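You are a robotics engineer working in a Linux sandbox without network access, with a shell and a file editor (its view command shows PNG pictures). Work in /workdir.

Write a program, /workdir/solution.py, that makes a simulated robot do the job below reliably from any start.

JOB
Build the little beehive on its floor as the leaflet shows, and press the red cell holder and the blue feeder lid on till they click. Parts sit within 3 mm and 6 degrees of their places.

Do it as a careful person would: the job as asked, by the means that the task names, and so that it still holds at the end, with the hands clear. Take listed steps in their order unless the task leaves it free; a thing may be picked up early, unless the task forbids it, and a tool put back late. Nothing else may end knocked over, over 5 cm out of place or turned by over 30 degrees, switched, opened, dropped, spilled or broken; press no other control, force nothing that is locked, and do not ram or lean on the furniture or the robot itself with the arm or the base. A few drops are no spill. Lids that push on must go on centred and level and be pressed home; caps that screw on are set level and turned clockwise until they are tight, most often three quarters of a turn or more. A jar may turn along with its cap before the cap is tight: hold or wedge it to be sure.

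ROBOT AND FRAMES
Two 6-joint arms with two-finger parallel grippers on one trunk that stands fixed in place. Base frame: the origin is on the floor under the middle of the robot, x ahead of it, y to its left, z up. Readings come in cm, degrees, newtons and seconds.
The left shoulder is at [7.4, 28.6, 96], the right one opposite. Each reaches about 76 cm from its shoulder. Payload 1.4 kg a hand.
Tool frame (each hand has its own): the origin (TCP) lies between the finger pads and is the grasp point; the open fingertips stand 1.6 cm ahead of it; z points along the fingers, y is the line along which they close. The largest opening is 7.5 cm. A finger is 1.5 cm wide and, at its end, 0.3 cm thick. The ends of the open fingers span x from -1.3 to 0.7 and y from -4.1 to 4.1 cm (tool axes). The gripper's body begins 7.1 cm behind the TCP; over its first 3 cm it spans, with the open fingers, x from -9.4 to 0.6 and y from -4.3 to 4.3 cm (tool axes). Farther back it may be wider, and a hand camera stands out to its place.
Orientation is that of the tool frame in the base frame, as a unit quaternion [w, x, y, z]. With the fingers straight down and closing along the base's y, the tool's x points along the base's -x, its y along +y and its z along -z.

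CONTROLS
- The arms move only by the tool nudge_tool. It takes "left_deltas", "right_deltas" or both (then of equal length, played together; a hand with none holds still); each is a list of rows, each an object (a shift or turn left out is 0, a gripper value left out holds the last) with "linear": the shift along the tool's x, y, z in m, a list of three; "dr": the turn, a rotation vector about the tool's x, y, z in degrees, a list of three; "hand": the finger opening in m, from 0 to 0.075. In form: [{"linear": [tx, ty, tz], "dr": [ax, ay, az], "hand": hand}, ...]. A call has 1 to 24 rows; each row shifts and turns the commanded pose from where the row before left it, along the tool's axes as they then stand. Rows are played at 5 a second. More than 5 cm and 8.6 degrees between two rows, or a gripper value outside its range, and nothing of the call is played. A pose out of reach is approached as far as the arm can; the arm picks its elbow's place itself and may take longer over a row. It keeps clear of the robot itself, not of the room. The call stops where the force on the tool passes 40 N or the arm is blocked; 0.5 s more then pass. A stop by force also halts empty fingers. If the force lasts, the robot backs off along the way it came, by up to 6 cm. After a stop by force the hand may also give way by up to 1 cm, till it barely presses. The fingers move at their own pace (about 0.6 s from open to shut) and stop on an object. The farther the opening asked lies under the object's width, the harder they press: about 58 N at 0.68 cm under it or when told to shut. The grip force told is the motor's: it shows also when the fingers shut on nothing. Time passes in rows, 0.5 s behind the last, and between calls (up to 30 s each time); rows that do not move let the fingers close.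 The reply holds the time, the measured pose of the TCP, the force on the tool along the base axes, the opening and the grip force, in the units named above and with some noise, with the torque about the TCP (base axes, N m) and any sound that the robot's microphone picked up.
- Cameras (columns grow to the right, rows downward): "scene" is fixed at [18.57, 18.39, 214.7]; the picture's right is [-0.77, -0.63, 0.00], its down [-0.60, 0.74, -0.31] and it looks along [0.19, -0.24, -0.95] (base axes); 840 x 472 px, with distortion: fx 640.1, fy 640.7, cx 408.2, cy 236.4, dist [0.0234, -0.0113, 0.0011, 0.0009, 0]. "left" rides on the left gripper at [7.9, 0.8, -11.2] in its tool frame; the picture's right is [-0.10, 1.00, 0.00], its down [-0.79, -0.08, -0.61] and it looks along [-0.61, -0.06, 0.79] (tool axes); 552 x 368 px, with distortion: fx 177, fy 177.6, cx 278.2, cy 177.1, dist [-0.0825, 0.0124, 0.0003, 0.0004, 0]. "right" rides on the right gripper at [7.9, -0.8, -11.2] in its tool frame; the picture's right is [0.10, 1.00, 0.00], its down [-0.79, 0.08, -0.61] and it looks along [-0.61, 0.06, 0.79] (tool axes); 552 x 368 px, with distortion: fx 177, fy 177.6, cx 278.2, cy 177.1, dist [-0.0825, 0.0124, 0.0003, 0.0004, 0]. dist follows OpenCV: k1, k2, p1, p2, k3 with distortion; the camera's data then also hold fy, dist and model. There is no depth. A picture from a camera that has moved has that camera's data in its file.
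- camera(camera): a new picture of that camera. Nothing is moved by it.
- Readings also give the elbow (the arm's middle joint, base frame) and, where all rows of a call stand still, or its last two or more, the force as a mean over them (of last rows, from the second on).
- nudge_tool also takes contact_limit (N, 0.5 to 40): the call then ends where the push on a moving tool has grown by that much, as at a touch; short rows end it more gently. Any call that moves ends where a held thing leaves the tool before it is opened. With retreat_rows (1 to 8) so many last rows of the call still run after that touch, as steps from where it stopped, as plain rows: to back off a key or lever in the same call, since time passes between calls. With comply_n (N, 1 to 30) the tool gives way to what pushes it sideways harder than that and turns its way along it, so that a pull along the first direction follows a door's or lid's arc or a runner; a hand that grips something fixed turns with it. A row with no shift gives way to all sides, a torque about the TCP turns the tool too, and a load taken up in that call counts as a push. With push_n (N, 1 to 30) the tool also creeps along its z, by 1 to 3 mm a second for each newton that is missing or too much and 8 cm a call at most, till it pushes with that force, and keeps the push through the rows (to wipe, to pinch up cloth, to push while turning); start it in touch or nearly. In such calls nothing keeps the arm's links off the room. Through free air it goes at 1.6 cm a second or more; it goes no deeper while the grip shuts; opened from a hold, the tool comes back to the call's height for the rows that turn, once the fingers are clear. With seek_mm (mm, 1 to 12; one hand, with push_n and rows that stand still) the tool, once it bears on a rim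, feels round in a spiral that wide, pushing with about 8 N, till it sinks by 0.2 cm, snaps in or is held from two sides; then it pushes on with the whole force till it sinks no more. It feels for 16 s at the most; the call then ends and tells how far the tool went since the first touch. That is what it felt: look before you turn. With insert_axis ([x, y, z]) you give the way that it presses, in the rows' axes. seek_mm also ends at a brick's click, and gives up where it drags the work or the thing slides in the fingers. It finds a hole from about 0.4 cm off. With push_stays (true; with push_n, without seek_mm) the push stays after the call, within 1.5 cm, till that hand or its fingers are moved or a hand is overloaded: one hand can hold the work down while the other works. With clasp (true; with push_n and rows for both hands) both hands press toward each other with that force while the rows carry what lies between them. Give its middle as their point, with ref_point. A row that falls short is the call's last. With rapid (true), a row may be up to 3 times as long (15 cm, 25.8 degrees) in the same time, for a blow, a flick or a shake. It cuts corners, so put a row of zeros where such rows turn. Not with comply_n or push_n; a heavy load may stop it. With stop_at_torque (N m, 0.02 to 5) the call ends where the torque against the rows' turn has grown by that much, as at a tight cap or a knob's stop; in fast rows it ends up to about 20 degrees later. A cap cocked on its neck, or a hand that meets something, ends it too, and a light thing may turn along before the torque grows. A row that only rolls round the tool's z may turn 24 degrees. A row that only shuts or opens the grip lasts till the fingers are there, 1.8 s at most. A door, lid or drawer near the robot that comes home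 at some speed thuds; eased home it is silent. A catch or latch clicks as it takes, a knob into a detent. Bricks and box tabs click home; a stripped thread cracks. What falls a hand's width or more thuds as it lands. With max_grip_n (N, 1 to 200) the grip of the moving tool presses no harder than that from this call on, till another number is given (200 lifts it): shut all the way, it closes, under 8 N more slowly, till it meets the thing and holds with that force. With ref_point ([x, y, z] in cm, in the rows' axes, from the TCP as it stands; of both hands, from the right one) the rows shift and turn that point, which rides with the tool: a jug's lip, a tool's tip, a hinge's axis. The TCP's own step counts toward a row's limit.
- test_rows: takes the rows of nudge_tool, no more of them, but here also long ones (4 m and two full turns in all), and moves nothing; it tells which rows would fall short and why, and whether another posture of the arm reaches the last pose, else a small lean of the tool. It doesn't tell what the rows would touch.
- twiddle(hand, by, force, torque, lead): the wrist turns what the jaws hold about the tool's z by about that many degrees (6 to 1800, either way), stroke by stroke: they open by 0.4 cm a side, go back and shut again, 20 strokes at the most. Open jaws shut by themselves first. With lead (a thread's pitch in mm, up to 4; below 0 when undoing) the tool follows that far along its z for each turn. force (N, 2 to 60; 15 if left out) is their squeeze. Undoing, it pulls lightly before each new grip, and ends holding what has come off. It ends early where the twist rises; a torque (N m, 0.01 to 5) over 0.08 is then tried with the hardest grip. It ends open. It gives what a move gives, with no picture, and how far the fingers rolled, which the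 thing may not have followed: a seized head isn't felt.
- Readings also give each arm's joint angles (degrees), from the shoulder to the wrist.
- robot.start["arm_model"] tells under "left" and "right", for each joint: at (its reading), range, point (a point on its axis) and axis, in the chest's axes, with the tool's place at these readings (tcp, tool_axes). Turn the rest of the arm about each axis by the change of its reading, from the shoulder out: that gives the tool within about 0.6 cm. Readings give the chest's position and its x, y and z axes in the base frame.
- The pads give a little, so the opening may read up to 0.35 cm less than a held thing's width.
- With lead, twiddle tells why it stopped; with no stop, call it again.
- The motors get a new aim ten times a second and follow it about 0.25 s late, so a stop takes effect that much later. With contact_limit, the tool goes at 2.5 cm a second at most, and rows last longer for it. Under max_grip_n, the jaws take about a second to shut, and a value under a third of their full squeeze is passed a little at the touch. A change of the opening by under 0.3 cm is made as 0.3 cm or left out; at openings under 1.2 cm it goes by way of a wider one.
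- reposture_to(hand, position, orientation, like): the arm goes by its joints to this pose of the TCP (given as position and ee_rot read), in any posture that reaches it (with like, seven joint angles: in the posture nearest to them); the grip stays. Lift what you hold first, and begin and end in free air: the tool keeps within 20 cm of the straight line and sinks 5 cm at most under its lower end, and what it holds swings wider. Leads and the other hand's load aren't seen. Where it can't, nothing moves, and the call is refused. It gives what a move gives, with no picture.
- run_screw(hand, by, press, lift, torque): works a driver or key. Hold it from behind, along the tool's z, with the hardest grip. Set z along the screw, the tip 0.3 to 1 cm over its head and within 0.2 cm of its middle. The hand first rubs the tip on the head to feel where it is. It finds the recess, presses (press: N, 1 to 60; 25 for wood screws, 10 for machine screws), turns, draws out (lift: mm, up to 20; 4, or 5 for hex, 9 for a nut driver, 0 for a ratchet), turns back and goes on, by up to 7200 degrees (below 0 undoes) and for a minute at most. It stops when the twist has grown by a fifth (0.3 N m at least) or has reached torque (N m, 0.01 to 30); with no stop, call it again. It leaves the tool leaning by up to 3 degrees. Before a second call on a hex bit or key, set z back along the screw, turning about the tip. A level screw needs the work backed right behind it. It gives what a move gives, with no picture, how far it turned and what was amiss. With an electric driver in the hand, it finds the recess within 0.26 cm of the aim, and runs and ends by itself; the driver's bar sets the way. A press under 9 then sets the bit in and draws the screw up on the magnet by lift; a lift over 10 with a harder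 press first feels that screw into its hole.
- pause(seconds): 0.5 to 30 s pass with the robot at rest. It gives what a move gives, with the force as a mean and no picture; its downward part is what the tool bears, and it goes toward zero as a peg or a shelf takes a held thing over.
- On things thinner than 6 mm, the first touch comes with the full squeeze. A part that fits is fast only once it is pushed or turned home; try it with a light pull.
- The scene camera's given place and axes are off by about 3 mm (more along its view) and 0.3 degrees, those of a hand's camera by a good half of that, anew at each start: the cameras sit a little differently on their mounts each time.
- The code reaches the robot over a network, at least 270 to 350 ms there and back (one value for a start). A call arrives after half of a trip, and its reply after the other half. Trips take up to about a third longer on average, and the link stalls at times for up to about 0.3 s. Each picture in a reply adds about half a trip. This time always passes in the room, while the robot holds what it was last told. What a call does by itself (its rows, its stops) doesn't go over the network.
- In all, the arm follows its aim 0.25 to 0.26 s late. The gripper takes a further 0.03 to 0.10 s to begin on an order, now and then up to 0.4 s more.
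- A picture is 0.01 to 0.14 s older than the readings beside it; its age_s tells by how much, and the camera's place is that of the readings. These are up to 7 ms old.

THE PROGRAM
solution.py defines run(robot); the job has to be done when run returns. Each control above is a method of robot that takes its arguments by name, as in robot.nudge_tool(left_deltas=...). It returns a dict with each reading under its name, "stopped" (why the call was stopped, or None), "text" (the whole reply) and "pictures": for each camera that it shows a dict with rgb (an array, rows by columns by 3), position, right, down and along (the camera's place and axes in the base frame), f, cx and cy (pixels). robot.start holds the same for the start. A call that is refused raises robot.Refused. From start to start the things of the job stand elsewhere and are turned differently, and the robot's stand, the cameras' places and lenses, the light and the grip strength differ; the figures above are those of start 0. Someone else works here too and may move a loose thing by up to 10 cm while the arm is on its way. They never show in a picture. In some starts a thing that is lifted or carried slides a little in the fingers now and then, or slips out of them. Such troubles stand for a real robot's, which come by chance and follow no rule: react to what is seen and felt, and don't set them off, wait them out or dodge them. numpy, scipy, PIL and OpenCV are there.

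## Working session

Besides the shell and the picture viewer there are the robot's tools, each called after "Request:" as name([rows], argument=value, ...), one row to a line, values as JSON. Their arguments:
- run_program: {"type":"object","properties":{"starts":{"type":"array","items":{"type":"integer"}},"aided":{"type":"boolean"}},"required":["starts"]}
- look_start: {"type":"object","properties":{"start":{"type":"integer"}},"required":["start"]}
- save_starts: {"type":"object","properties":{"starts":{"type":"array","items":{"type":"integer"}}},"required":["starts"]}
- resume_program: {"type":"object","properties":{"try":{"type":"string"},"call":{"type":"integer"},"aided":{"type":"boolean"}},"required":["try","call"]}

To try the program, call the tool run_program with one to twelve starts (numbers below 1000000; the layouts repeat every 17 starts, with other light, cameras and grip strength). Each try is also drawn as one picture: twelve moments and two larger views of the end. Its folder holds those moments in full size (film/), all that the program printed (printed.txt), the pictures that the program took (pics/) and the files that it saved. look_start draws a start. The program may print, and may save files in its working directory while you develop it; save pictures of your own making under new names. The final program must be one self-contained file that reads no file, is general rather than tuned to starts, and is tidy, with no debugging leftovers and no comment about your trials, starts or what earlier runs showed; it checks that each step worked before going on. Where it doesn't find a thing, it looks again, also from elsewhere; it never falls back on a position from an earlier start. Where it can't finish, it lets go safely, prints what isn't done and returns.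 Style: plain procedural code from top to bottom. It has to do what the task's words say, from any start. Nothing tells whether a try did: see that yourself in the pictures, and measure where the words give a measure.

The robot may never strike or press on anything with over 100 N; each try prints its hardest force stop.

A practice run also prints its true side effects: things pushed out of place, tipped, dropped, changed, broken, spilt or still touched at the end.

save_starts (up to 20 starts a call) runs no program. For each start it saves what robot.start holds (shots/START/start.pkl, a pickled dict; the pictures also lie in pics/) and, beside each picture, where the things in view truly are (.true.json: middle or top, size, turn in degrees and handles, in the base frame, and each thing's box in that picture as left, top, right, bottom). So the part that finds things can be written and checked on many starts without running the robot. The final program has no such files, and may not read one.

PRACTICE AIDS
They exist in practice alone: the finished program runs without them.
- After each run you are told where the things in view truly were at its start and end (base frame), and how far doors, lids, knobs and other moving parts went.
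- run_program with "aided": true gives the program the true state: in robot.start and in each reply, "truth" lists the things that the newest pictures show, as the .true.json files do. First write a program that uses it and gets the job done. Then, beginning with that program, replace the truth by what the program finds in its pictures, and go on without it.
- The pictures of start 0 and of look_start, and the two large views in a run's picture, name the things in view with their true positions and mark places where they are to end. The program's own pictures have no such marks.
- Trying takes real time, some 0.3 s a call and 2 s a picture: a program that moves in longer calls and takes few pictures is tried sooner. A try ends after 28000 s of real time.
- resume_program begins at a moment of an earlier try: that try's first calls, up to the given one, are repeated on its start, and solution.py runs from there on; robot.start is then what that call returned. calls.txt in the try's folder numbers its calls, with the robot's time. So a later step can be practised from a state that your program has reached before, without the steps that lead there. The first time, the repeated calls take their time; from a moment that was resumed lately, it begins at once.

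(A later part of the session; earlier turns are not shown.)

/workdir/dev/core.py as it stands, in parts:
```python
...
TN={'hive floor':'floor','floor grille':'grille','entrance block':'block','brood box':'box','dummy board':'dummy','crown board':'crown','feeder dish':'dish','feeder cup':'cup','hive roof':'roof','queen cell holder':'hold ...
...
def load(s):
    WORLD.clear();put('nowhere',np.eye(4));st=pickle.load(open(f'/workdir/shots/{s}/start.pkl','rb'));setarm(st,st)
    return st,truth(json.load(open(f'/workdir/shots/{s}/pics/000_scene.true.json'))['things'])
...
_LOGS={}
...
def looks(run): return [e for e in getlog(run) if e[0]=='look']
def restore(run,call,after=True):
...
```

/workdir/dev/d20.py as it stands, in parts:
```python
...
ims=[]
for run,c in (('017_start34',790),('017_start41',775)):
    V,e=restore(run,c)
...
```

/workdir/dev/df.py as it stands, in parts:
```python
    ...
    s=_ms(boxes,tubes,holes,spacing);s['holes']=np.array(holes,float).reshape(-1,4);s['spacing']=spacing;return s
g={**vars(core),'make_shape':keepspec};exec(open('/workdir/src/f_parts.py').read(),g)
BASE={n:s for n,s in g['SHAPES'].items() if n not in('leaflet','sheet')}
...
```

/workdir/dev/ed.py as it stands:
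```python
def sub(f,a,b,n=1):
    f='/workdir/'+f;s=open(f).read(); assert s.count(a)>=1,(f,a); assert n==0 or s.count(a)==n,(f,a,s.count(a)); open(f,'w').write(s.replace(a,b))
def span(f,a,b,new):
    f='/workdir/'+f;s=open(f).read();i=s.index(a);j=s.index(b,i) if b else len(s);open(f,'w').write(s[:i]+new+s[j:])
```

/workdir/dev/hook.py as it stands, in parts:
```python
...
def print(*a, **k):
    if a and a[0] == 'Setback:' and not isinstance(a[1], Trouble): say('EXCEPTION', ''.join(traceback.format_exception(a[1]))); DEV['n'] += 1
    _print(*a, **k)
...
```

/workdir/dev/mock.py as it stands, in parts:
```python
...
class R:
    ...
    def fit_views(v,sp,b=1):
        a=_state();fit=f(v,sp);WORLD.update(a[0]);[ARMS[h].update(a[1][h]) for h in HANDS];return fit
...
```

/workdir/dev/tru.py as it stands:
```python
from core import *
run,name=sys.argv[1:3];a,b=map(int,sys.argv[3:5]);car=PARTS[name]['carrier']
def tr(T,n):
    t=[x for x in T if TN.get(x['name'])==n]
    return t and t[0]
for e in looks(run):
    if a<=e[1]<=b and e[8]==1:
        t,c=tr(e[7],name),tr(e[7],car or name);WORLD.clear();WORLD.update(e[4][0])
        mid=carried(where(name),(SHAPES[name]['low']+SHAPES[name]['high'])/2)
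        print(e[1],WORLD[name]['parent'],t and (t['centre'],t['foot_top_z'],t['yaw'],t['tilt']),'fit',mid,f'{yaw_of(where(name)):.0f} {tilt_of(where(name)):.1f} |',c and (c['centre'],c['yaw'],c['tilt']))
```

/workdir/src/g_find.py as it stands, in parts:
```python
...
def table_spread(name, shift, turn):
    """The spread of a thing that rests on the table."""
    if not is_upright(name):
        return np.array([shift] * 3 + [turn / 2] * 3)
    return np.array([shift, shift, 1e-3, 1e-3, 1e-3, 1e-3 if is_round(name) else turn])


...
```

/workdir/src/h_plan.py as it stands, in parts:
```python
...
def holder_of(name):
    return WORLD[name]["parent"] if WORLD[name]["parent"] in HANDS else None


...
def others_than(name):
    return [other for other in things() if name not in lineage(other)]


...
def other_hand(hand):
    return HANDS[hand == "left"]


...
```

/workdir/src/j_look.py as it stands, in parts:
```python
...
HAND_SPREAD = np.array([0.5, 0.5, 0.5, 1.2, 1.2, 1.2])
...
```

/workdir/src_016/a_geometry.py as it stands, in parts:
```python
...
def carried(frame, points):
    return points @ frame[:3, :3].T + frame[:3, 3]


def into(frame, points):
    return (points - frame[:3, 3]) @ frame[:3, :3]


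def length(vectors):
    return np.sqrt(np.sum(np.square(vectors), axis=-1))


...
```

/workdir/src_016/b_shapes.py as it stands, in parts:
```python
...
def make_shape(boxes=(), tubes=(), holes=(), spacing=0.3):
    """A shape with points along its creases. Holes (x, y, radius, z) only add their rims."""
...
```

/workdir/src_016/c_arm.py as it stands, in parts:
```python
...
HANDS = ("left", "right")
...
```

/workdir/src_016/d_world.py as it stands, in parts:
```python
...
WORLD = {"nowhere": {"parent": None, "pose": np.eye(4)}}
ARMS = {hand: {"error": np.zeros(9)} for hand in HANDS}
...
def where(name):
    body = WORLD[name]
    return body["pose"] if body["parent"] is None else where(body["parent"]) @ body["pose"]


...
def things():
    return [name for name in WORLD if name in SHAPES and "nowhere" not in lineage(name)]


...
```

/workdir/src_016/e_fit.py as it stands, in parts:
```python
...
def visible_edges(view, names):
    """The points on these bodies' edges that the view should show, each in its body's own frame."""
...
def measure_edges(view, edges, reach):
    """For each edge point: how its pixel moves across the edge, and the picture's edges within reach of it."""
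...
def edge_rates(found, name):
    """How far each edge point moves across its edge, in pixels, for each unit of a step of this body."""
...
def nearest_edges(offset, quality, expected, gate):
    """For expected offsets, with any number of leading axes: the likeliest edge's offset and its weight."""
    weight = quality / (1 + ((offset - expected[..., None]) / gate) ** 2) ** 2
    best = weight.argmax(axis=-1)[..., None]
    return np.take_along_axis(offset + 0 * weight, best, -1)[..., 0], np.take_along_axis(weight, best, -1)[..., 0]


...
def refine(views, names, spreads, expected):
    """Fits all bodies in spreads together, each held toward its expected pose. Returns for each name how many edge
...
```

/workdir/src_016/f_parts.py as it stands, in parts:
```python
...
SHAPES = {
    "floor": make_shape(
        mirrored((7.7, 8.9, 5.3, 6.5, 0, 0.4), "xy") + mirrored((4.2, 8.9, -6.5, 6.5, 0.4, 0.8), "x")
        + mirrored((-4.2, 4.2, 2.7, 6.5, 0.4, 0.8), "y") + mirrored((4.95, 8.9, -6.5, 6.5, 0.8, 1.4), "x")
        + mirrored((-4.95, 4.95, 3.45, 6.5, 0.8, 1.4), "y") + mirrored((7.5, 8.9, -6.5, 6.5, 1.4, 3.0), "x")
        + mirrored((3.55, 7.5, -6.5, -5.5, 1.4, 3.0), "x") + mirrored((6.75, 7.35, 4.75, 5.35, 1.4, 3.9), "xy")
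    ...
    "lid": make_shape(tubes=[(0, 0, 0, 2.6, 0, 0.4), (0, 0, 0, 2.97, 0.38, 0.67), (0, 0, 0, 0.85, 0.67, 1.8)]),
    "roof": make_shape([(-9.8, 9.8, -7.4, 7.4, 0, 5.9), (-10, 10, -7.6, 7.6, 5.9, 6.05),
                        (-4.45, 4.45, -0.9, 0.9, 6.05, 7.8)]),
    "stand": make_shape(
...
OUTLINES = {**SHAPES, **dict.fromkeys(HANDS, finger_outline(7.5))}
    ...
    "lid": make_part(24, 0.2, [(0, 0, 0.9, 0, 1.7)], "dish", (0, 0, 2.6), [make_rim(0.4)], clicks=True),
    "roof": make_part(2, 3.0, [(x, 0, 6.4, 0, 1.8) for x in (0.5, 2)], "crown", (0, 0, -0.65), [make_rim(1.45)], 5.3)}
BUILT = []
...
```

View /workdir/v/s.png

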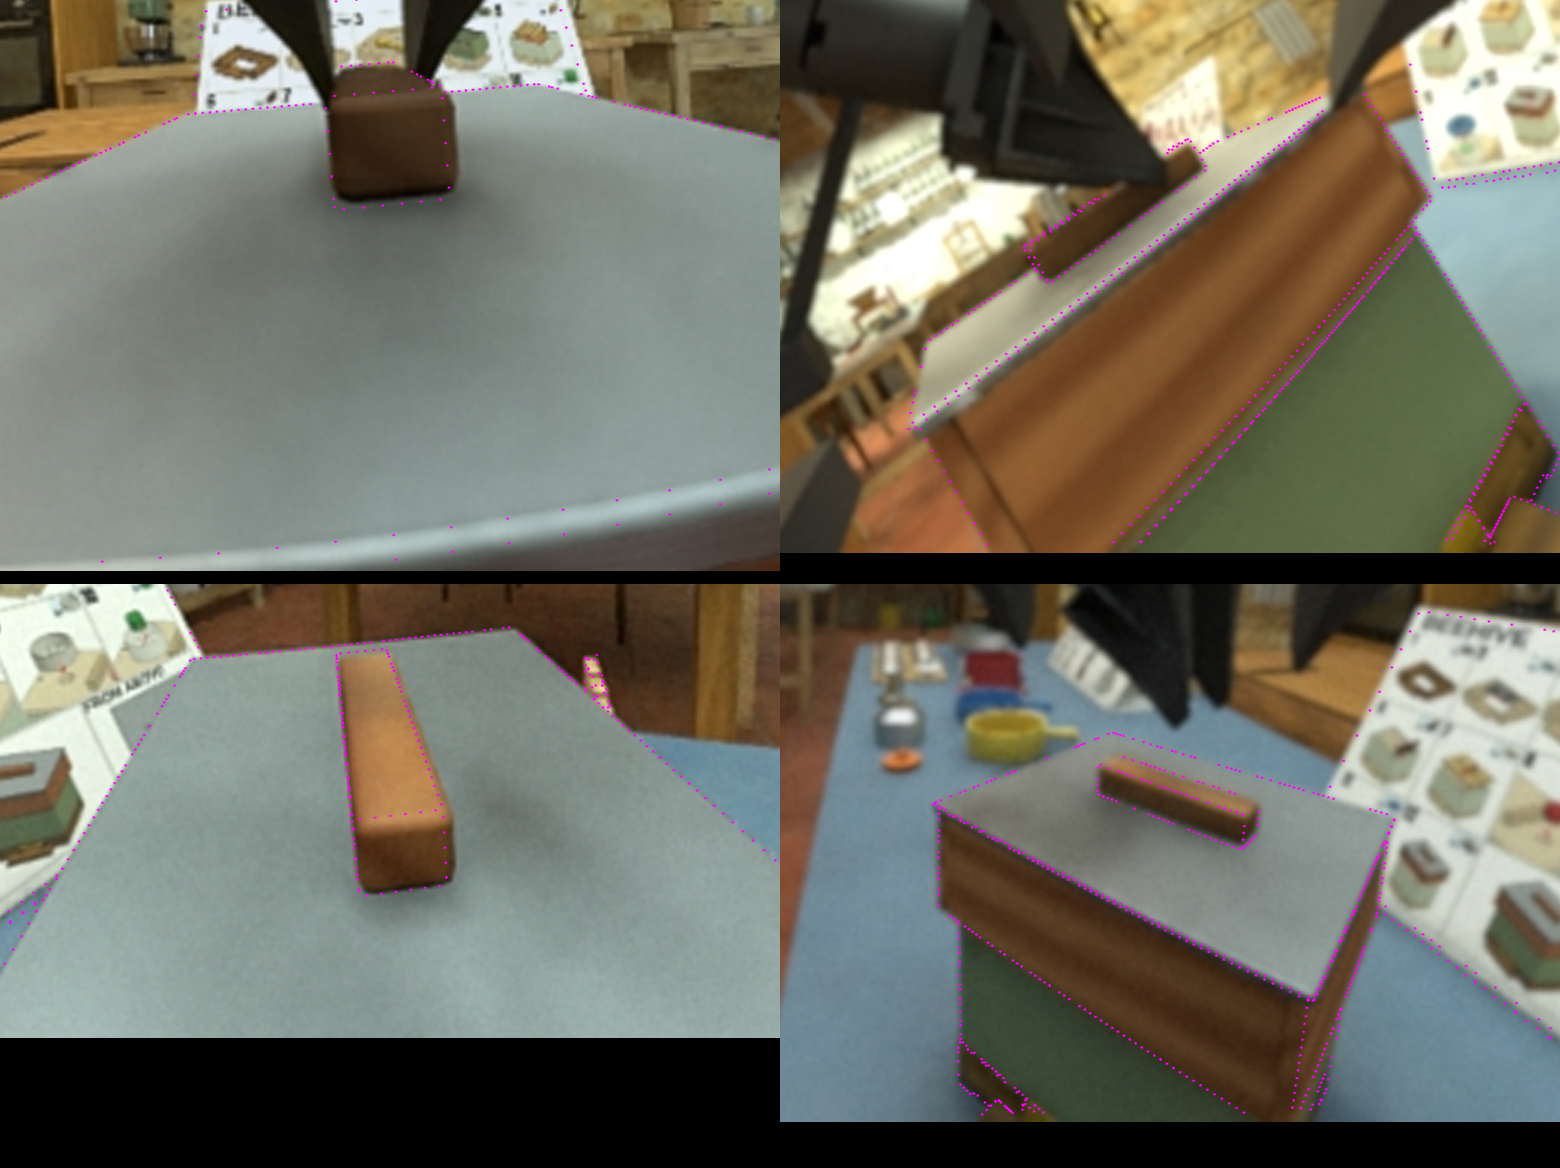

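```bash
cd /workdir/dev && ls; cat bias.py | head -30; cat ../src/b_shapes.py | sed -n 1,75p; python - <<'EOF'
import json
for t in json.load(open('/workdir/shots/0/pics/000_scene.true.json'))['things']:
    if t['name'] in('hive roof','crown board','brood box'): print(t)
EOF
```

```text
al.py
ba.pkl
ba.py
ba2.pkl
bias.py
blk.py
blk2.py
blk3.py
cal.py
cal2.py
cg.py
col.pkl
col.py
core.py
cr.pkl
cr.py
cr2.pkl
cr2.py
cr3.py
d11.py
d12.py
d20.py
df.py
dims.py
e1.py
e10.py
e11.py
e2.py
e3.py
e4.py
e5.py
e6.py
e7.py
e8.py
e9.py
ed.py
explib.py
fing.py
flip0.py
flip1.py
fr.py
hook.py
kin.py
kin0.py
leaf.py
lean.py
lk.py
matches.pkl
mock.py
p4.pkl
p6.pkl
rect.py
rp.py
rv.py
sheet.py
show.py
t.py
tf.py
tp.py
tru.py
w1.pkl
w10.pkl
w11.pkl
w12.pkl
w13.pkl
w14.pkl
w15.pkl
w2.pkl
w4.pkl
w5.pkl
w8.pkl
w9.pkl
wt.pkl
wt.py
zoom.py
from core import *
import os,core
# stored fits of held parts near their seats against the truth, in the seat's axes and along the own camera's line
def tr(T,n,near):
    t=[x for x in T if TN.get(x['name'])==n or x['name']=='comb frame' and n.startswith('frame')]
    return t and min(t,key=lambda x:length(np.array(x['centre'])-near))
def mid(n): return carried(where(n),(SHAPES[n]['low']+SHAPES[n]['high'])/2)
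res={}
for run in [os.path.basename(d) for d in sorted(glob.glob('/workdir/runs/'+sys.argv[1]+'*'))]:
    if not os.path.exists(f'/workdir/runs/{run}/log.pkl'): continue
    per={}
    for e in looks(run):
        if len(e[2])!=2: continue
        WORLD.clear();WORLD.update(e[4][0])
        for n in e[5]:
            if n in PARTS and WORLD[n]['parent'] in HANDS and n!='floor':
                c=PARTS[n]['carrier']; a,b=tr(e[7],n,mid(n)),tr(e[7],c,mid(c))
                if not(a and b): continue
                err=(mid(n)-mid(c))-(np.array(a['centre'])-b['centre'])
                if length(err)>1.5: continue
                ray=unit((mid(n)-where(WORLD[n]['parent']+' camera')[:3,3])*(1,1,0))
                per.setdefault(n,[]).append(np.r_[err@where(c)[:3,:3],err@ray,tilt_of(where(n))-a['tilt'],e[6][n][1]])
    for n,v in per.items(): res.setdefault(n if not n.startswith('frame') else 'frame',[]).append(np.mean(v,axis=0))
    core._LOGS.clear()
for n,v in res.items(): print(f'{n:7s}',len(v),'mean',np.mean(v,axis=0),'sd',np.std(v,axis=0))


# ------------------------------------------------------------------------------------------------------------ shapes
# A box is (x from, x to, y from, y to, z from, z to); a tube is (x, y, inner radius, outer radius, z from, z to).

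def mirrored(box, axes):
    """The box and its mirror images in x, y or both."""
    boxes = [tuple(box)]
    if "x" in axes:
        boxes += [(-b[1], -b[0]) + b[2:] for b in boxes]
    if "y" in axes:
        boxes += [b[:2] + (-b[3], -b[2]) + b[4:] for b in boxes]
    return boxes


def depth_outside(shape, points):
    """How far the points lie outside the shape; below zero inside."""
    depth = np.full(len(points), np.inf)
    for box in shape["boxes"]:
        over = np.maximum(box[0::2] - points, points - box[1::2])
        depth = np.minimum(depth, length(np.maximum(over, 0)) + np.minimum(over.max(axis=1), 0))
    for x, y, inner, outer, low, high in shape["tubes"]:
        radius = np.hypot(points[:, 0] - x, points[:, 1] - y)
        across = np.maximum(radius - outer, inner - radius) if inner else radius - outer
        over = np.c_[across, np.maximum(low - points[:, 2], points[:, 2] - high)]
        depth = np.minimum(depth, length(np.maximum(over, 0)) + np.minimum(over.max(axis=1), 0))
    return depth


def circle(x, y, radius, z, spacing):
    angles = np.linspace(0, 2 * np.pi, max(12, int(2 * np.pi * radius / spacing)), endpoint=False)
    outward = np.c_[np.cos(angles), np.sin(angles), 0 * angles]
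    return np.array([x, y, z]) + radius * outward, np.cross(UP, outward), outward


def make_shape(boxes=(), tubes=(), holes=(), spacing=0.3):
    """A shape with points along its creases. Holes (x, y, radius, z) only add their rims."""
    shape = {"boxes": np.array(boxes, float).reshape(-1, 6), "tubes": np.array(tubes, float).reshape(-1, 6)}
    lines = []
    for box, axis, i, j in itertools.product(shape["boxes"], range(3), (0, 1), (0, 1)):
        first, second = (axis + 1) % 3, (axis + 2) % 3
        low, high = box[2 * axis:2 * axis + 2]
        count = max(1, int((high - low) / spacing))
        points = np.zeros((count, 3))
        points[:, axis] = low + (np.arange(count) + 0.5) * (high - low) / count
        points[:, first], points[:, second] = box[2 * first + i], box[2 * second + j]
        lines.append([points] + [np.tile(np.eye(3)[k], (count, 1)) for k in (axis, first)])
    for x, y, inner, outer, low, high in shape["tubes"]:
        lines += [circle(x, y, radius, z, spacing / 2) for radius in (inner, outer) if radius for z in (low, high)]
    points, along, across = (np.vstack(column) for column in zip(*lines))
    third = np.cross(along, across)
    filled = sum(depth_outside(shape, points + 0.02 * (i * across + j * third)) < 0 for i in (-1, 1) for j in (-1, 1))
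    keep = np.flatnonzero(filled % 2 == 1)
    keep = keep[np.unique(np.round(np.c_[points, along][keep], 2), axis=0, return_index=True)[1]]
    rims = [circle(*hole, spacing / 2) for hole in holes]
    shape["points"] = np.vstack([points[keep]] + [rim[0] for rim in rims])
    shape["along"] = np.vstack([along[keep]] + [rim[1] for rim in rims])
    shape["low"], shape["high"] = shape["points"].min(axis=0), shape["points"].max(axis=0)
    return shape


def outline_of(shape, eye):
    """Points on the shape's edges as seen from eye, with the edges' directions."""
    points, along = [shape["points"]], [shape["along"]]
    for x, y, _, radius, low, high in shape["tubes"]:
        bearing = np.arctan2(eye[1] - y, eye[0] - x)
        spread = np.arccos(radius / max(np.hypot(eye[0] - x, eye[1] - y), radius))
        heights = np.arange(low + 0.1, high - 0.05, 0.15)
        for angle in (bearing - spread, bearing + spread):
            points.append(np.array([x + radius * np.cos(angle), y + radius * np.sin(angle), 0]) + np.outer(heights, UP))
            along.append(np.tile(UP, (len(heights), 1)))
    return np.vstack(points), np.vstack(along)


def slab(eye, rays, low, high):
{'name': 'brood box', 'centre': [64.3, -39.0, 78.9], 'size': [17.8, 13.0, 9.8], 'yaw': 119.0, 'tilt': 0, 'foot_top_z': [74.0, 83.7], 'box': [376, 73, 445, 166]}
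{'name': 'crown board', 'centre': [40.6, 11.2, 75.2], 'size': [17.8, 13.0, 2.4], 'yaw': -85.0, 'tilt': 0, 'foot_top_z': [74.0, 76.4], 'box': [300, 300, 373, 403]}
{'name': 'hive roof', 'centre': [61.8, 12.2, 77.9], 'size': [20.0, 15.2, 7.8], 'yaw': -170.0, 'tilt': 0, 'foot_top_z': [74.0, 81.8], 'box': [210, 237, 329, 344]}
```

```bash
cd /workdir/dev && export OMP_NUM_THREADS=1 OPENBLAS_NUM_THREADS=1; cat > cal3.py <<'EOF'
# joint Gauss-Newton for a box shape's coordinate values over many looks (poses marginalised)
from core import *
import core,os
name='roof'
P=dict(wx=9.8,wy=7.4,z0=0.0,z1=5.9,px=10.,py=7.6,z2=6.05,hx=4.45,hy=0.9,z3=7.8)
if len(sys.argv)>1: P.update(eval('dict('+sys.argv[1]+')'))
def mk(P): return make_shape([(-P['wx'],P['wx'],-P['wy'],P['wy'],P['z0'],P['z1']),(-P['px'],P['px'],-P['py'],P['py'],P['z1'],P['z2']),(-P['hx'],P['hx'],-P['hy'],P['hy'],P['z2'],P['z3'])])
AX=dict(wx=0,px=0,hx=0,wy=1,py=1,hy=1,z0=2,z1=2,z2=2,z3=2)
sel=[('017_start34',c) for c in (751,759,766,772,790,814,870,878)]+[('017_start41',c) for c in (715,723,730,747,754,760,775,787)]+[('017_start39',c) for c in (796,816,819,832,838,863,875,887)]+[('017_start45',784)]
data=[]
for run,c in sel:
    V,e=restore(run,c)
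    if 'roof' in things(): data.append((V,copy.deepcopy((WORLD,ARMS))))
keys=list(P)
for it in range(5):
    SHAPES[name]=OUTLINES[name]=mk(P);H=np.eye(len(keys))*1/0.5**2;g=np.zeros(len(keys));sc=[]
    for V,(W,A) in data:
        WORLD.clear();WORLD.update(W);ARMS.update(A);names=others_than('leaflet')
        free={n:table_spread(n,.15,.7) for n in names if WORLD[n]['parent'] is None}
        free.update({h:HAND_SPREAD*.5 for h in HANDS if any(h in v['camera'] for v in V)})
        free.update({v['camera']:np.full(6,.2) for v in V if 'scene' in v['camera']})
        if WORLD[name]['parent']: free[name]=np.array([.3,.3,.3,2,2,2])
        fit=refine(V,names,free,{n:WORLD[n]['pose'] for n in free});sc.append(fit[name][1]);W.update(WORLD)
        found=[measure_edges(v,s,4) for v in V for s in [visible_edges(v,names)] if s]
        scale=np.concatenate(list(free.values()))
        R=np.vstack([np.hstack([edge_rates(p,b) for b in free]) for p in found])*scale
        off,q,own,world,push=(np.concatenate([p[k] for p in found]) for k in ('offset','quality','owner','world','push'))
        loc=into(where(name),world);pl=push@where(name)[:3,:3]
        S=np.array([(own==name)*(abs((abs(loc[:,AX[k]]) if AX[k]<2 else loc[:,2])-P[k])<1e-4)*pl[:,AX[k]]*(np.sign(loc[:,AX[k]]) if AX[k]<2 else 1) for k in keys]).T
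        t,w=nearest_edges(off,q,np.zeros(len(off)),2.5 if it<2 else 1.5)
        N=R.T*w@R+np.eye(R.shape[1]);B=R.T*w@S
        H+=S.T*w@S-B.T@np.linalg.solve(N,B);g+=S.T*w@t-B.T@np.linalg.solve(N,R.T*w@t)
    d=np.linalg.solve(H,g)
    print(f'share {np.mean(sc):.3f}',{k:round(float(v),2) for k,v in P.items()},flush=True)
    for k,x in zip(keys,d): P[k]+=1.5*x
print(np.sqrt(np.diag(np.linalg.inv(H))).round(3).tolist())
EOF
(python cal3.py > /tmp/a.txt 2>&1 & python cal3.py "hy=1.0,hx=4.5,z1=5.9,z2=6.2" > /tmp/b.txt 2>&1; wait); cat /tmp/a.txt /tmp/b.txt
```

```text
share 0.829 {'wx': 9.8, 'wy': 7.4, 'z0': 0.0, 'z1': 5.9, 'px': 10.0, 'py': 7.6, 'z2': 6.05, 'hx': 4.45, 'hy': 0.9, 'z3': 7.8}
share 0.852 {'wx': 9.82, 'wy': 7.38, 'z0': 0.06, 'z1': 5.96, 'px': 10.02, 'py': 7.56, 'z2': 6.08, 'hx': 4.39, 'hy': 0.93, 'z3': 7.74}
share 0.853 {'wx': 9.83, 'wy': 7.36, 'z0': 0.08, 'z1': 5.97, 'px': 10.03, 'py': 7.54, 'z2': 6.09, 'hx': 4.38, 'hy': 0.95, 'z3': 7.73}
share 0.855 {'wx': 9.82, 'wy': 7.4, 'z0': 0.13, 'z1': 6.02, 'px': 10.03, 'py': 7.54, 'z2': 6.14, 'hx': 4.36, 'hy': 0.96, 'z3': 7.77}
share 0.864 {'wx': 9.83, 'wy': 7.4, 'z0': 0.14, 'z1': 6.03, 'px': 10.03, 'py': 7.55, 'z2': 6.14, 'hx': 4.36, 'hy': 0.97, 'z3': 7.77}
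[0.021, 0.026, 0.037, 0.029, 0.019, 0.016, 0.028, 0.013, 0.003, 0.027]
share 0.802 {'wx': 9.8, 'wy': 7.4, 'z0': 0.0, 'z1': 5.9, 'px': 10.0, 'py': 7.6, 'z2': 6.2, 'hx': 4.5, 'hy': 1.0, 'z3': 7.8}
share 0.831 {'wx': 9.82, 'wy': 7.38, 'z0': 0.02, 'z1': 5.91, 'px': 10.01, 'py': 7.58, 'z2': 6.13, 'hx': 4.42, 'hy': 0.98, 'z3': 7.73}
share 0.862 {'wx': 9.83, 'wy': 7.39, 'z0': 0.07, 'z1': 5.99, 'px': 10.04, 'py': 7.58, 'z2': 6.14, 'hx': 4.38, 'hy': 0.99, 'z3': 7.73}
share 0.861 {'wx': 9.84, 'wy': 7.4, 'z0': 0.08, 'z1': 6.0, 'px': 10.03, 'py': 7.58, 'z2': 6.14, 'hx': 4.36, 'hy': 0.99, 'z3': 7.73}
share 0.862 {'wx': 9.84, 'wy': 7.4, 'z0': 0.1, 'z1': 6.01, 'px': 10.03, 'py': 7.58, 'z2': 6.14, 'hx': 4.36, 'hy': 0.99, 'z3': 7.74}
[0.021, 0.025, 0.037, 0.029, 0.019, 0.016, 0.028, 0.013, 0.003, 0.027]
```

```bash
cd /workdir && python - <<'EOF'
import sys; sys.path.insert(0,'/workdir/dev')
from ed import *
sub('src/f_parts.py','''    "roof": make_shape([(-9.8, 9.8, -7.4, 7.4, 0, 5.9), (-10, 10, -7.6, 7.6, 5.9, 6.05),
                        (-4.45, 4.45, -0.9, 0.9, 6.05, 7.8)]),''','''    "roof": make_shape([(-9.83, 9.83, -7.4, 7.4, 0.05, 6.0), (-10.02, 10.02, -7.58, 7.58, 6.0, 6.15),
                        (-4.38, 4.38, -0.99, 0.99, 6.15, 7.75)]),''')
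sub('src/f_parts.py','[(x, 0, 6.4, 0, 1.8) for x in (0.5, 2)]','[(x, 0, 6.45, 0, 2.0) for x in (0.5, 2)]')
EOF
cd dev; export OMP_NUM_THREADS=1 OPENBLAS_NUM_THREADS=1; cat > d21.py <<'EOF'
from core import *
import os,core
name=sys.argv[1];ref=sys.argv[2]
def tr(T,n):
    t=[x for x in T if TN.get(x['name'])==n]
    return t and t[0]
def mid(n): return carried(where(n),(SHAPES[n]['low']+SHAPES[n]['high'])/2)
for run in sys.argv[3:]:
    out=[];old=[]
    Ls=[e for e in looks(run) if len(e[2])==2 and e[8]==1 and e[4][0].get(name,{}).get('parent') in HANDS and name in e[5]]
    for e in Ls[1:][::max(1,len(Ls)//5)][:6]:
        V,e=restore(run,e[1]);a,b=tr(e[7],name),tr(e[7],ref)
        if not(a and b): continue
        def err(): return ((mid(name)-mid(ref))-(np.array(a['centre'])-b['centre']))@where('floor')[:3,:3]
        if length(err())>1.5: continue
        old.append(err())
        for _ in range(3): fit=fit_views(V,e[5])
        w=other_hand(holder_of(name));ray=(mid(name)-where(w+' camera')[:3,3])@where('floor')[:3,:3]
        out.append(np.r_[err(),fit[name][1]])
    if out: print(run,len(out),'old',np.mean(old,0),'new',np.mean(out,0),'sd',np.std(out,0)[:3],'ray',ray.round(0),flush=True)
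    core._LOGS.clear()
EOF
ls ../runs | grep -E "^01[3-7]"; (python d21.py roof box 017_start34 017_start35 017_start39 017_start41 > /tmp/a.txt 2>&1 & python d21.py roof box $(ls ../runs | grep -E "^016") > /tmp/b.txt 2>&1; wait); cat /tmp/a.txt /tmp/b.txt
```

```text
013_start9
014_start1
014_start11
014_start15
014_start16
014_start2
014_start3
014_start8
014_start9
015_start1
015_start12
015_start15
015_start16
015_start2
015_start3
015_start4
015_start7
016_start1
016_start10
016_start11
016_start16
016_start2
016_start4
016_start7
016_start9
017_start34
017_start35
017_start39
017_start41
017_start45
017_start34 5 old [-0.05  0.02  0.1 ] new [-0.06  0.    0.06  0.77] sd [0.02 0.04 0.05] ray [ 7. 25. -6.]
017_start35 4 old [ 0.02 -0.09  0.15] new [ 0.   -0.08  0.12  0.83] sd [0.15 0.14 0.09] ray [-0. 30. -5.]
017_start39 5 old [0.02 0.04 0.1 ] new [0.03 0.03 0.04 0.85] sd [0.09 0.1  0.11] ray [ 21. -23.  -6.]
017_start41 5 old [0.05 0.02 0.24] new [0.04 0.05 0.15 0.73] sd [0.04 0.06 0.04] ray [ -1.  27. -14.]
016_start10 6 old [ 0.01 -0.03  0.19] new [-0.01 -0.05  0.12  0.88] sd [0.05 0.04 0.04] ray [-26.   7. -15.]
016_start2 6 old [0.04 0.   0.25] new [0.07 0.01 0.2  0.77] sd [0.03 0.07 0.03] ray [  1. -23. -14.]
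016_start4 5 old [ 0.09 -0.06  0.35] new [ 0.06 -0.07  0.29  0.84] sd [0.06 0.02 0.04] ray [-18.  19. -14.]
```

```bash
cd /workdir/dev && export OMP_NUM_THREADS=1 OPENBLAS_NUM_THREADS=1; awk -F'[][ ]' '$2>=584 && $2<=742' ../runs/017_start35/trace.txt | grep -v -e creep -e BOLD| sed 's/| floor[^|]*//; s/| crown[^|]*//' | cut -c1-170 | head -90;  python tru.py 017_start35 holder 584 750 | cut -c1-200
```

```text
[584 1160s] look 0.9s all 0.90 l:0.07,0.1 r:0.05,0.2 | box n139 s0.83 c0.90 e0.92 d0.01,0.1 
[584 1160s] === build_in crown None
[584 1160s] plan holder ('right', '2.0 pitch 22 open 5.199999999999999 0')
[587 1171s] travel right [-9. 42. 87. 38. 12. 34.] err [ 0.41 -0.81 -0.06  0.51 -0.57 -0.32]
[588 1171s] look 0.2s all 0.68 r:0.50,2.0 | holder n62 s0.58 c0.90 e0.61 d0.47,0.0
[591 1177s] look 0.1s all 0.74 r:0.16,0.2 | holder n58 s0.66 c0.85 e0.67 d0.03,0.0
[593 1182s] grip right 0 1.9 58.9
[594 1184s] grip right 5.199999999999999 5.2 0.0
[594 1184s] TROUBLE the fingers missed the holder
[595 1185s] bear 0 [0.5, 0.6, 0.2] [44.32  9.29 98.44]
[596 1186s] bear 0 [-1.3, 0.3, -0.7] [ 50.03 -37.4   76.96]
[600 1196s] travel left [ 15. -32. 110.  78.   0.   0.] err [ 1.85  0.51 -1.47  0.31  1.55  1.59]
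[602 1200s] travel right [-15. -32. 110.  78.   0.   0.] err [ 0.69  0.1  -0.84 -0.35  0.51  0.6 ]
[605 1200s] look 1.5s all 0.89 l:0.34,0.5 r:0.59,1.2
[605 1200s] plan holder ('right', '2.4 pitch 22 open 5.199999999999999 0')
[607 1210s] travel right [-14.  46.  81.  47. -20. -56.] err [-0.26 -0.71 -0.83  0.28  0.86  0.36]
[608 1210s] look 0.4s all 0.79 r:0.55,0.6 | holder n98 s0.57 c0.95 e0.59 d0.16,0.0
[611 1217s] look 0.3s all 0.83 r:0.19,0.2 | holder n107 s0.78 c0.91 e0.77 d0.04,0.0
[613 1222s] grip right 0 2.67 58.5
[615 1224s] look 0.3s all 0.83 r:0.03,0.1 | holder n66 s0.74 c0.80 e0.74 d0.25,6.2
[615 1224s] === pick holder None
[619 1236s] RESYNC right
[619 1236s] travel right [ 28.  59.  28.  83.  -3. -15.] err [-0.02  0.46 -1.19  0.74 -0.5  -0.52]
[621 1242s] travel left [-21.   0. 129. -10.  25. -28.] err [ 0.66 -0.23 -0.52  1.33  0.78  0.05]
[623 1242s] look 1.1s all 0.82 l:0.31,0.5 r:1.22,0.5 | holder n86 s0.64 c0.75 e0.65 d0.12,1.1 MISS [-1.    0.4   4.26 -0.23 -1.14 -0.  ] 
[628 1251s] look 0.7s all 0.81 l:0.01,0.0 r:0.41,0.2 | holder n90 s0.69 c0.75 e0.69 d0.03,0.4 MISS [ 0.27 -0.33  1.47 -0.62 -1.23 -0.  ] 
[631 1261s] poised holder miss 0.292 h 0.81
[633 1261s] look 0.7s all 0.80 l:0.03,0.0 r:0.08,0.2 | holder n90 s0.62 c0.76 e0.63 d0.01,0.5 MISS [ 0.09 -0.04  1.41 -0.11 -1.38 -0.  ] 
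[636 1265s] look 0.8s all 0.80 l:0.05,0.1 r:0.64,1.3 | holder n78 s0.63 c0.69 e0.64 d0.02,0.5 MISS [ 0.    0.04  0.6   0.42 -1.24  0.  ] 
[636 1265s] === pass_rim holder None
[639 1273s] bear 9 [-0.1, 0.2, 8.7] [49.   -5.13 89.73]
[640 1274s] bear 15 [-4.1, -2.2, 12.1] [48.83 -5.18 89.55]
[641 1276s] bear 20 [-3.9, -2.7, 17.5] [48.7  -5.25 89.46]
[642 1278s] bear 25 [-4.2, -2.0, 23.2] [48.6  -5.34 89.37]
[643 1279s] bear 29 [-4.7, -1.3, 26.1] [48.47 -5.43 88.97]
[644 1281s] STOPPED nudge_tool stopped in row 3 (right hand): the arm was blocked; the commanded pose is now the measured one
[644 1281s] TEXT stopped in row 3 (right hand): the arm was blocked; the commanded pose is now the measured one
[645 1282s] RESYNC right
[645 1282s] TROUBLE the right arm was hindered
[645 1282s] === press_home right None
[646 1283s] bear 0 [4.2, 1.1, 4.6] [49.08 -5.06 89.74]
[647 1285s] grip right 4.87 4.85 0.1
[650 1287s] look 0.8s all 0.65 l:0.06,0.0 r:0.60,1.7 | holder n109 s0.71 c0.93 e0.71 d0.18,0.8 MISS [ 0.16 -0.27  1.09 -1.01 -2.04 -0.  ]
[650 1287s] TROUBLE the holder doesn't sit right
[651 1291s] bear 0 [0.0, 0.1, -0.9] [40.95  7.79 98.48]
[652 1292s] bear 0 [0.0, -0.5, -0.2] [48.63 -5.57 89.17]
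[655 1300s] travel left [ 15. -32. 110.  78.   0.   0.] err [ 1.67  0.98 -1.14  0.28  1.03  1.29]
[657 1306s] travel right [-15. -32. 110.  78.   0.   0.] err [-0.04 -0.51  1.39 -0.39  0.54 -0.41]
[660 1306s] look 1.8s all 0.88 l:0.33,0.4 r:2.07,0.4
[660 1306s] plan holder ('right', '2.0 pitch 22 open 5.199999999999999 0')
[662 1316s] travel right [29. 40. 61. 61. 11. 28.] err [-0.1  -0.66  0.36  0.18 -0.43 -0.18]
[663 1316s] look 0.5s all 0.88 r:0.63,0.5 | holder n99 s0.68 c0.85 e0.68 d0.28,0.9 MISS [ 0.24 -0.07  0.24 -3.51 -3.46 -0.  ]
[665 1319s] look 0.4s all 0.85 r:0.05,0.1 | holder n100 s0.63 c0.85 e0.64 d0.08,0.1 MISS [ 0.27 -0.13  0.29 -3.4  -3.44  0.  ]
[667 1325s] grip right 0 2.55 58.9
[670 1330s] look 0.3s all 0.87 r:0.08,0.2 | holder n68 s0.54 c0.86 e0.57 d0.19,3.9 MISS [ 0.18  0.04  3.84 -7.14 -2.78 -0.  ]
[670 1330s] === pick holder None
[672 1337s] travel right [28. 56. 34. 78. -1. -0.] err [ 0.33 -0.6  -1.33  0.57  0.55  0.51]
[674 1342s] travel left [-23.  -1. 121.   3.  32.  20.] err [ 0.84  0.08 -0.85  1.86  0.38  0.15]
[676 1342s] look 1.2s all 0.90 l:0.44,0.6 r:0.45,0.3 | holder n100 s0.62 c0.89 e0.63 d0.08,1.4 MISS [ 0.16  0.07  5.25 -1.1   1.23  0.  ] 
[681 1352s] look 0.8s all 0.85 l:0.02,0.1 r:0.29,0.2 | holder n103 s0.67 c0.71 e0.68 d0.04,1.4 MISS [-0.05 -0.25  1.27 -0.9  -0.03  0.  ] 
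[685 1365s] poised holder miss 0.447 h 0.52
[687 1365s] look 0.8s all 0.86 l:0.06,0.1 r:0.04,0.1 | holder n90 s0.53 c0.34 e0.56 d0.16,0.3 MISS [-0.   -0.14  1.34 -0.22 -0.05 -0.  ] 
[691 1380s] poised holder miss 1.550 h 0.40
[693 1380s] look 0.9s all 0.85 l:0.07,0.1 r:0.07,0.1 | holder n106 s0.54 c0.68 e0.56 d0.04,0.4 MISS [-0.06 -0.25  1.02  0.61 -0.43 -0.  ] 
[697 1394s] poised holder miss 15.460 h 0.93
[699 1394s] look 0.8s all 0.86 l:0.02,0.0 r:0.16,0.2 | holder n100 s0.54 c0.71 e0.56 d0.05,0.2 MISS [ 0.66 -1.36  1.59 -7.09 -2.83  0.  ] 
[702 1400s] look 1.0s all 0.87 l:0.02,0.0 r:0.11,0.1 | holder n101 s0.66 c0.67 e0.67 d0.06,0.2 MISS [ 0.61 -1.25  0.67 -6.33 -2.42  0.  ] 
[705 1404s] look 1.0s all 0.88 l:0.01,0.0 r:0.08,0.1 | holder n103 s0.70 c0.68 e0.70 d0.02,0.1 MISS [ 0.61 -1.24  0.7  -6.4  -2.44  0.  ] 
[711 1415s] look 0.9s all 0.88 l:0.01,0.1 r:0.16,0.3 | holder n103 s0.62 c0.71 e0.63 d0.06,0.2 MISS [ 0.46 -0.46  1.59 -4.17 -2.48  0.  ] 
[715 1428s] poised holder miss 2.825 h 0.52
[717 1428s] look 0.9s all 0.88 l:0.02,0.1 r:0.89,0.3 | holder n91 s0.62 c0.65 e0.63 d0.04,0.5 MISS [-0.33  0.32  0.8  -1.13 -0.16 -0.  ] 
[721 1441s] poised holder miss 3.158 h 0.31
[723 1441s] look 0.9s all 0.88 l:0.01,0.1 r:0.29,0.3 | holder n95 s0.54 c0.65 e0.56 d0.04,0.3 MISS [ 0.02 -0.02  1.19 -1.9  -0.98  0.  ] 
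[726 1447s] look 0.9s all 0.88 l:0.01,0.0 r:0.24,0.3 | holder n75 s0.60 c0.67 e0.62 d0.07,0.5 MISS [-0.14  0.16  0.53 -0.63 -0.2   0.  ] 
[726 1447s] === pass_rim holder None
[729 1456s] bear 9 [-1.1, -0.5, 6.7] [47.39 -5.27 89.67]
[730 1458s] bear 15 [-5.2, -3.0, 13.8] [47.28 -5.44 89.54]
[731 1460s] bear 20 [-4.4, -2.3, 18.6] [47.17 -5.53 89.43]
[732 1461s] bear 25 [-4.5, -1.7, 25.9] [47.09 -5.64 89.37]
[733 1463s] bear 29 [-4.8, -1.9, 26.3] [46.95 -5.74 88.77]
[734 1464s] STOPPED nudge_tool stopped in row 3 (right hand): the arm was blocked; the commanded pose is now the measured one
[734 1464s] TEXT stopped in row 3 (right hand): the arm was blocked; the commanded pose is now the measured one
[735 1466s] RESYNC right
[735 1466s] TROUBLE the right arm was hindered
[735 1466s] === press_home right None
[736 1467s] bear 0 [4.1, 1.8, 1.8] [47.43 -5.29 89.8 ]
[737 1468s] grip right 4.75 4.78 0.0
[740 1471s] look 1.0s all 0.60 l:0.05,0.1 r:0.43,0.5 | holder n130 s0.67 c0.34 e0.67 d0.26,1.0 MISS [ 0.16 -0.07  0.39 -2.3   0.17  0.  ]
[740 1471s] TROUBLE the holder doesn't sit right
[741 1474s] bear 0 [-1.8, 0.6, -0.7] [ 41.07   7.5  100.24]
584 None ([50.0, -38.7, 75.4], [73.7, 77.1], -65.0, 94) fit [ 49.73 -38.06  74.97] 75 0.0 | ([44.2, -4.7, 87.2], -16.0, 0)
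588 None ([50.0, -38.7, 75.4], [73.7, 77.1], -65.0, 94) fit [ 50.14 -37.83  74.97] 75 0.0 | ([44.2, -4.7, 87.2], -16.0, 0)
591 None ([50.0, -38.7, 75.4], [73.7, 77.1], -65.0, 94) fit [ 50.19 -37.83  74.97] 75 0.0 | ([44.2, -4.7, 87.2], -16.0, 0)
605 None ([50.1, -38.4, 75.4], [73.7, 77.0], -67.0, 94) fit [ 50.08 -37.82  74.97] 75 0.0 | ([44.2, -4.7, 87.2], -16.0, 0)
608 None ([50.1, -38.4, 75.4], [73.7, 77.0], -67.0, 94) fit [ 49.92 -37.87  74.97] 75 0.0 | ([44.2, -4.7, 87.2], -16.0, 0)
611 None ([50.1, -38.4, 75.4], [73.7, 77.0], -67.0, 94) fit [ 49.92 -37.83  74.97] 75 0.0 | ([44.2, -4.7, 87.2], -16.0, 0)
615 right ([49.6, -38.3, 78.6], [76.9, 80.3], -60.0, 93) fit [ 49.24 -37.83  78.42] 75 6.6 | ([44.2, -4.7, 87.2], -16.0, 0)
623 right ([48.4, -6.6, 91.5], [89.9, 93.1], -26.0, 87) fit [48.08 -6.26 91.45] 75 1.2 | ([44.2, -4.7, 87.2], -16.0, 0)
628 right ([49.5, -5.5, 88.8], [87.2, 90.4], -25.0, 87) fit [49.13 -5.22 88.66] 74 1.4 | ([44.2, -4.7, 87.2], -16.0, 0)
633 right ([49.2, -5.6, 88.7], [87.1, 90.3], -22.0, 87) fit [48.8  -5.33 88.59] 73 1.4 | ([44.2, -4.7, 87.2], -16.0, 0)
636 right ([49.1, -5.7, 87.9], [86.2, 89.5], -17.0, 86) fit [48.73 -5.38 87.77] 73 1.3 | ([44.2, -4.7, 87.2], -16.0, 0)
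650 crown ([48.9, -5.7, 87.8], [86.2, 89.4], 40.0, 81) fit [48.98 -5.24 88.27] 75 2.3 | ([44.2, -4.6, 87.2], -16.0, 0)
660 crown ([48.8, -5.6, 87.8], [86.2, 89.3], 54.0, 82) fit [48.64 -5.26 87.61] 75 4.4 | ([44.1, -4.6, 87.2], -16.0, 0)
663 crown ([48.8, -5.6, 87.8], [86.2, 89.3], 54.0, 82) fit [48.74 -5.08 87.39] 74 4.9 | ([44.1, -4.6, 87.2], -16.0, 0)
665 crown ([48.8, -5.6, 87.8], [86.2, 89.3], 54.0, 82) fit [48.82 -5.07 87.45] 74 4.8 | ([44.1, -4.6, 87.2], -16.0, 0)
670 right ([48.6, -5.6, 91.2], [89.6, 92.8], 42.0, 83) fit [48.56 -5.1  90.99] 74 7.6 | ([44.1, -4.6, 87.2], -16.0, 0)
676 right ([48.6, -5.4, 92.6], [90.8, 94.3], 59.0, 78) fit [48.48 -5.11 92.41] 104 1.5 | ([44.1, -4.6, 87.2], -16.0, 0)
681 right ([49.0, -5.6, 88.6], [86.9, 90.4], 52.0, 79) fit [48.83 -5.25 88.43] 104 0.8 | ([44.1, -4.6, 87.2], -16.0, 0)
687 right ([50.0, -5.1, 88.2], [86.5, 89.9], 36.0, 86) fit [48.74 -5.23 88.49] 104 0.2 | ([44.1, -4.6, 87.2], -16.0, 0)
693 right ([49.0, -5.5, 88.3], [86.5, 90.0], 35.0, 86) fit [48.89 -5.26 88.18] 104 0.9 | ([44.1, -4.6, 87.2], -16.0, 0)
699 right ([49.7, -5.0, 89.1], [87.4, 90.7], 12.0, 90) fit [49.82 -4.61 88.74] 94 7.5 | ([44.1, -4.6, 87.2], -16.0, 0)
702 right ([49.6, -5.0, 88.2], [86.5, 89.9], 15.0, 89) fit [49.73 -4.66 87.82] 94 6.6 | ([44.1, -4.6, 87.2], -16.0, 0)
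705 right ([49.6, -5.0, 88.2], [86.5, 89.9], 15.0, 89) fit [49.72 -4.66 87.85] 94 6.7 | ([44.1, -4.6, 87.2], -16.0, 0)
711 right ([49.0, -5.2, 89.1], [87.3, 90.8], 9.0, 89) fit [49.04 -4.9  88.75] 89 4.7 | ([44.1, -4.6, 87.2], -16.0, 0)
717 right ([48.2, -5.9, 88.3], [86.5, 90.1], 12.0, 87) fit [48.29 -5.6  87.96] 86 1.0 | ([44.1, -4.6, 87.2], -16.0, 0)
723 right ([48.6, -5.6, 88.7], [86.9, 90.5], 10.0, 87) fit [48.64 -5.28 88.35] 83 2.0 | ([44.1, -4.6, 87.2], -16.0, 0)
726 right ([48.4, -5.8, 88.1], [86.2, 89.9], 11.0, 87) fit [48.46 -5.42 87.69] 83 0.5 | ([44.1, -4.6, 87.2], -16.0, 0)
740 crown ([48.8, -5.6, 87.8], [85.9, 89.6], 16.0, 85) fit [48.78 -5.12 87.56] 83 2.2 | ([44.1, -4.6, 87.2], -16.0, 0)
750 crown ([48.8, -5.6, 87.8], [85.9, 89.6], 17.0, 84) fit [48.73 -5.15 87.56] 83 2.2 | ([44.1, -4.6, 87.2], -16.0, 0)
```

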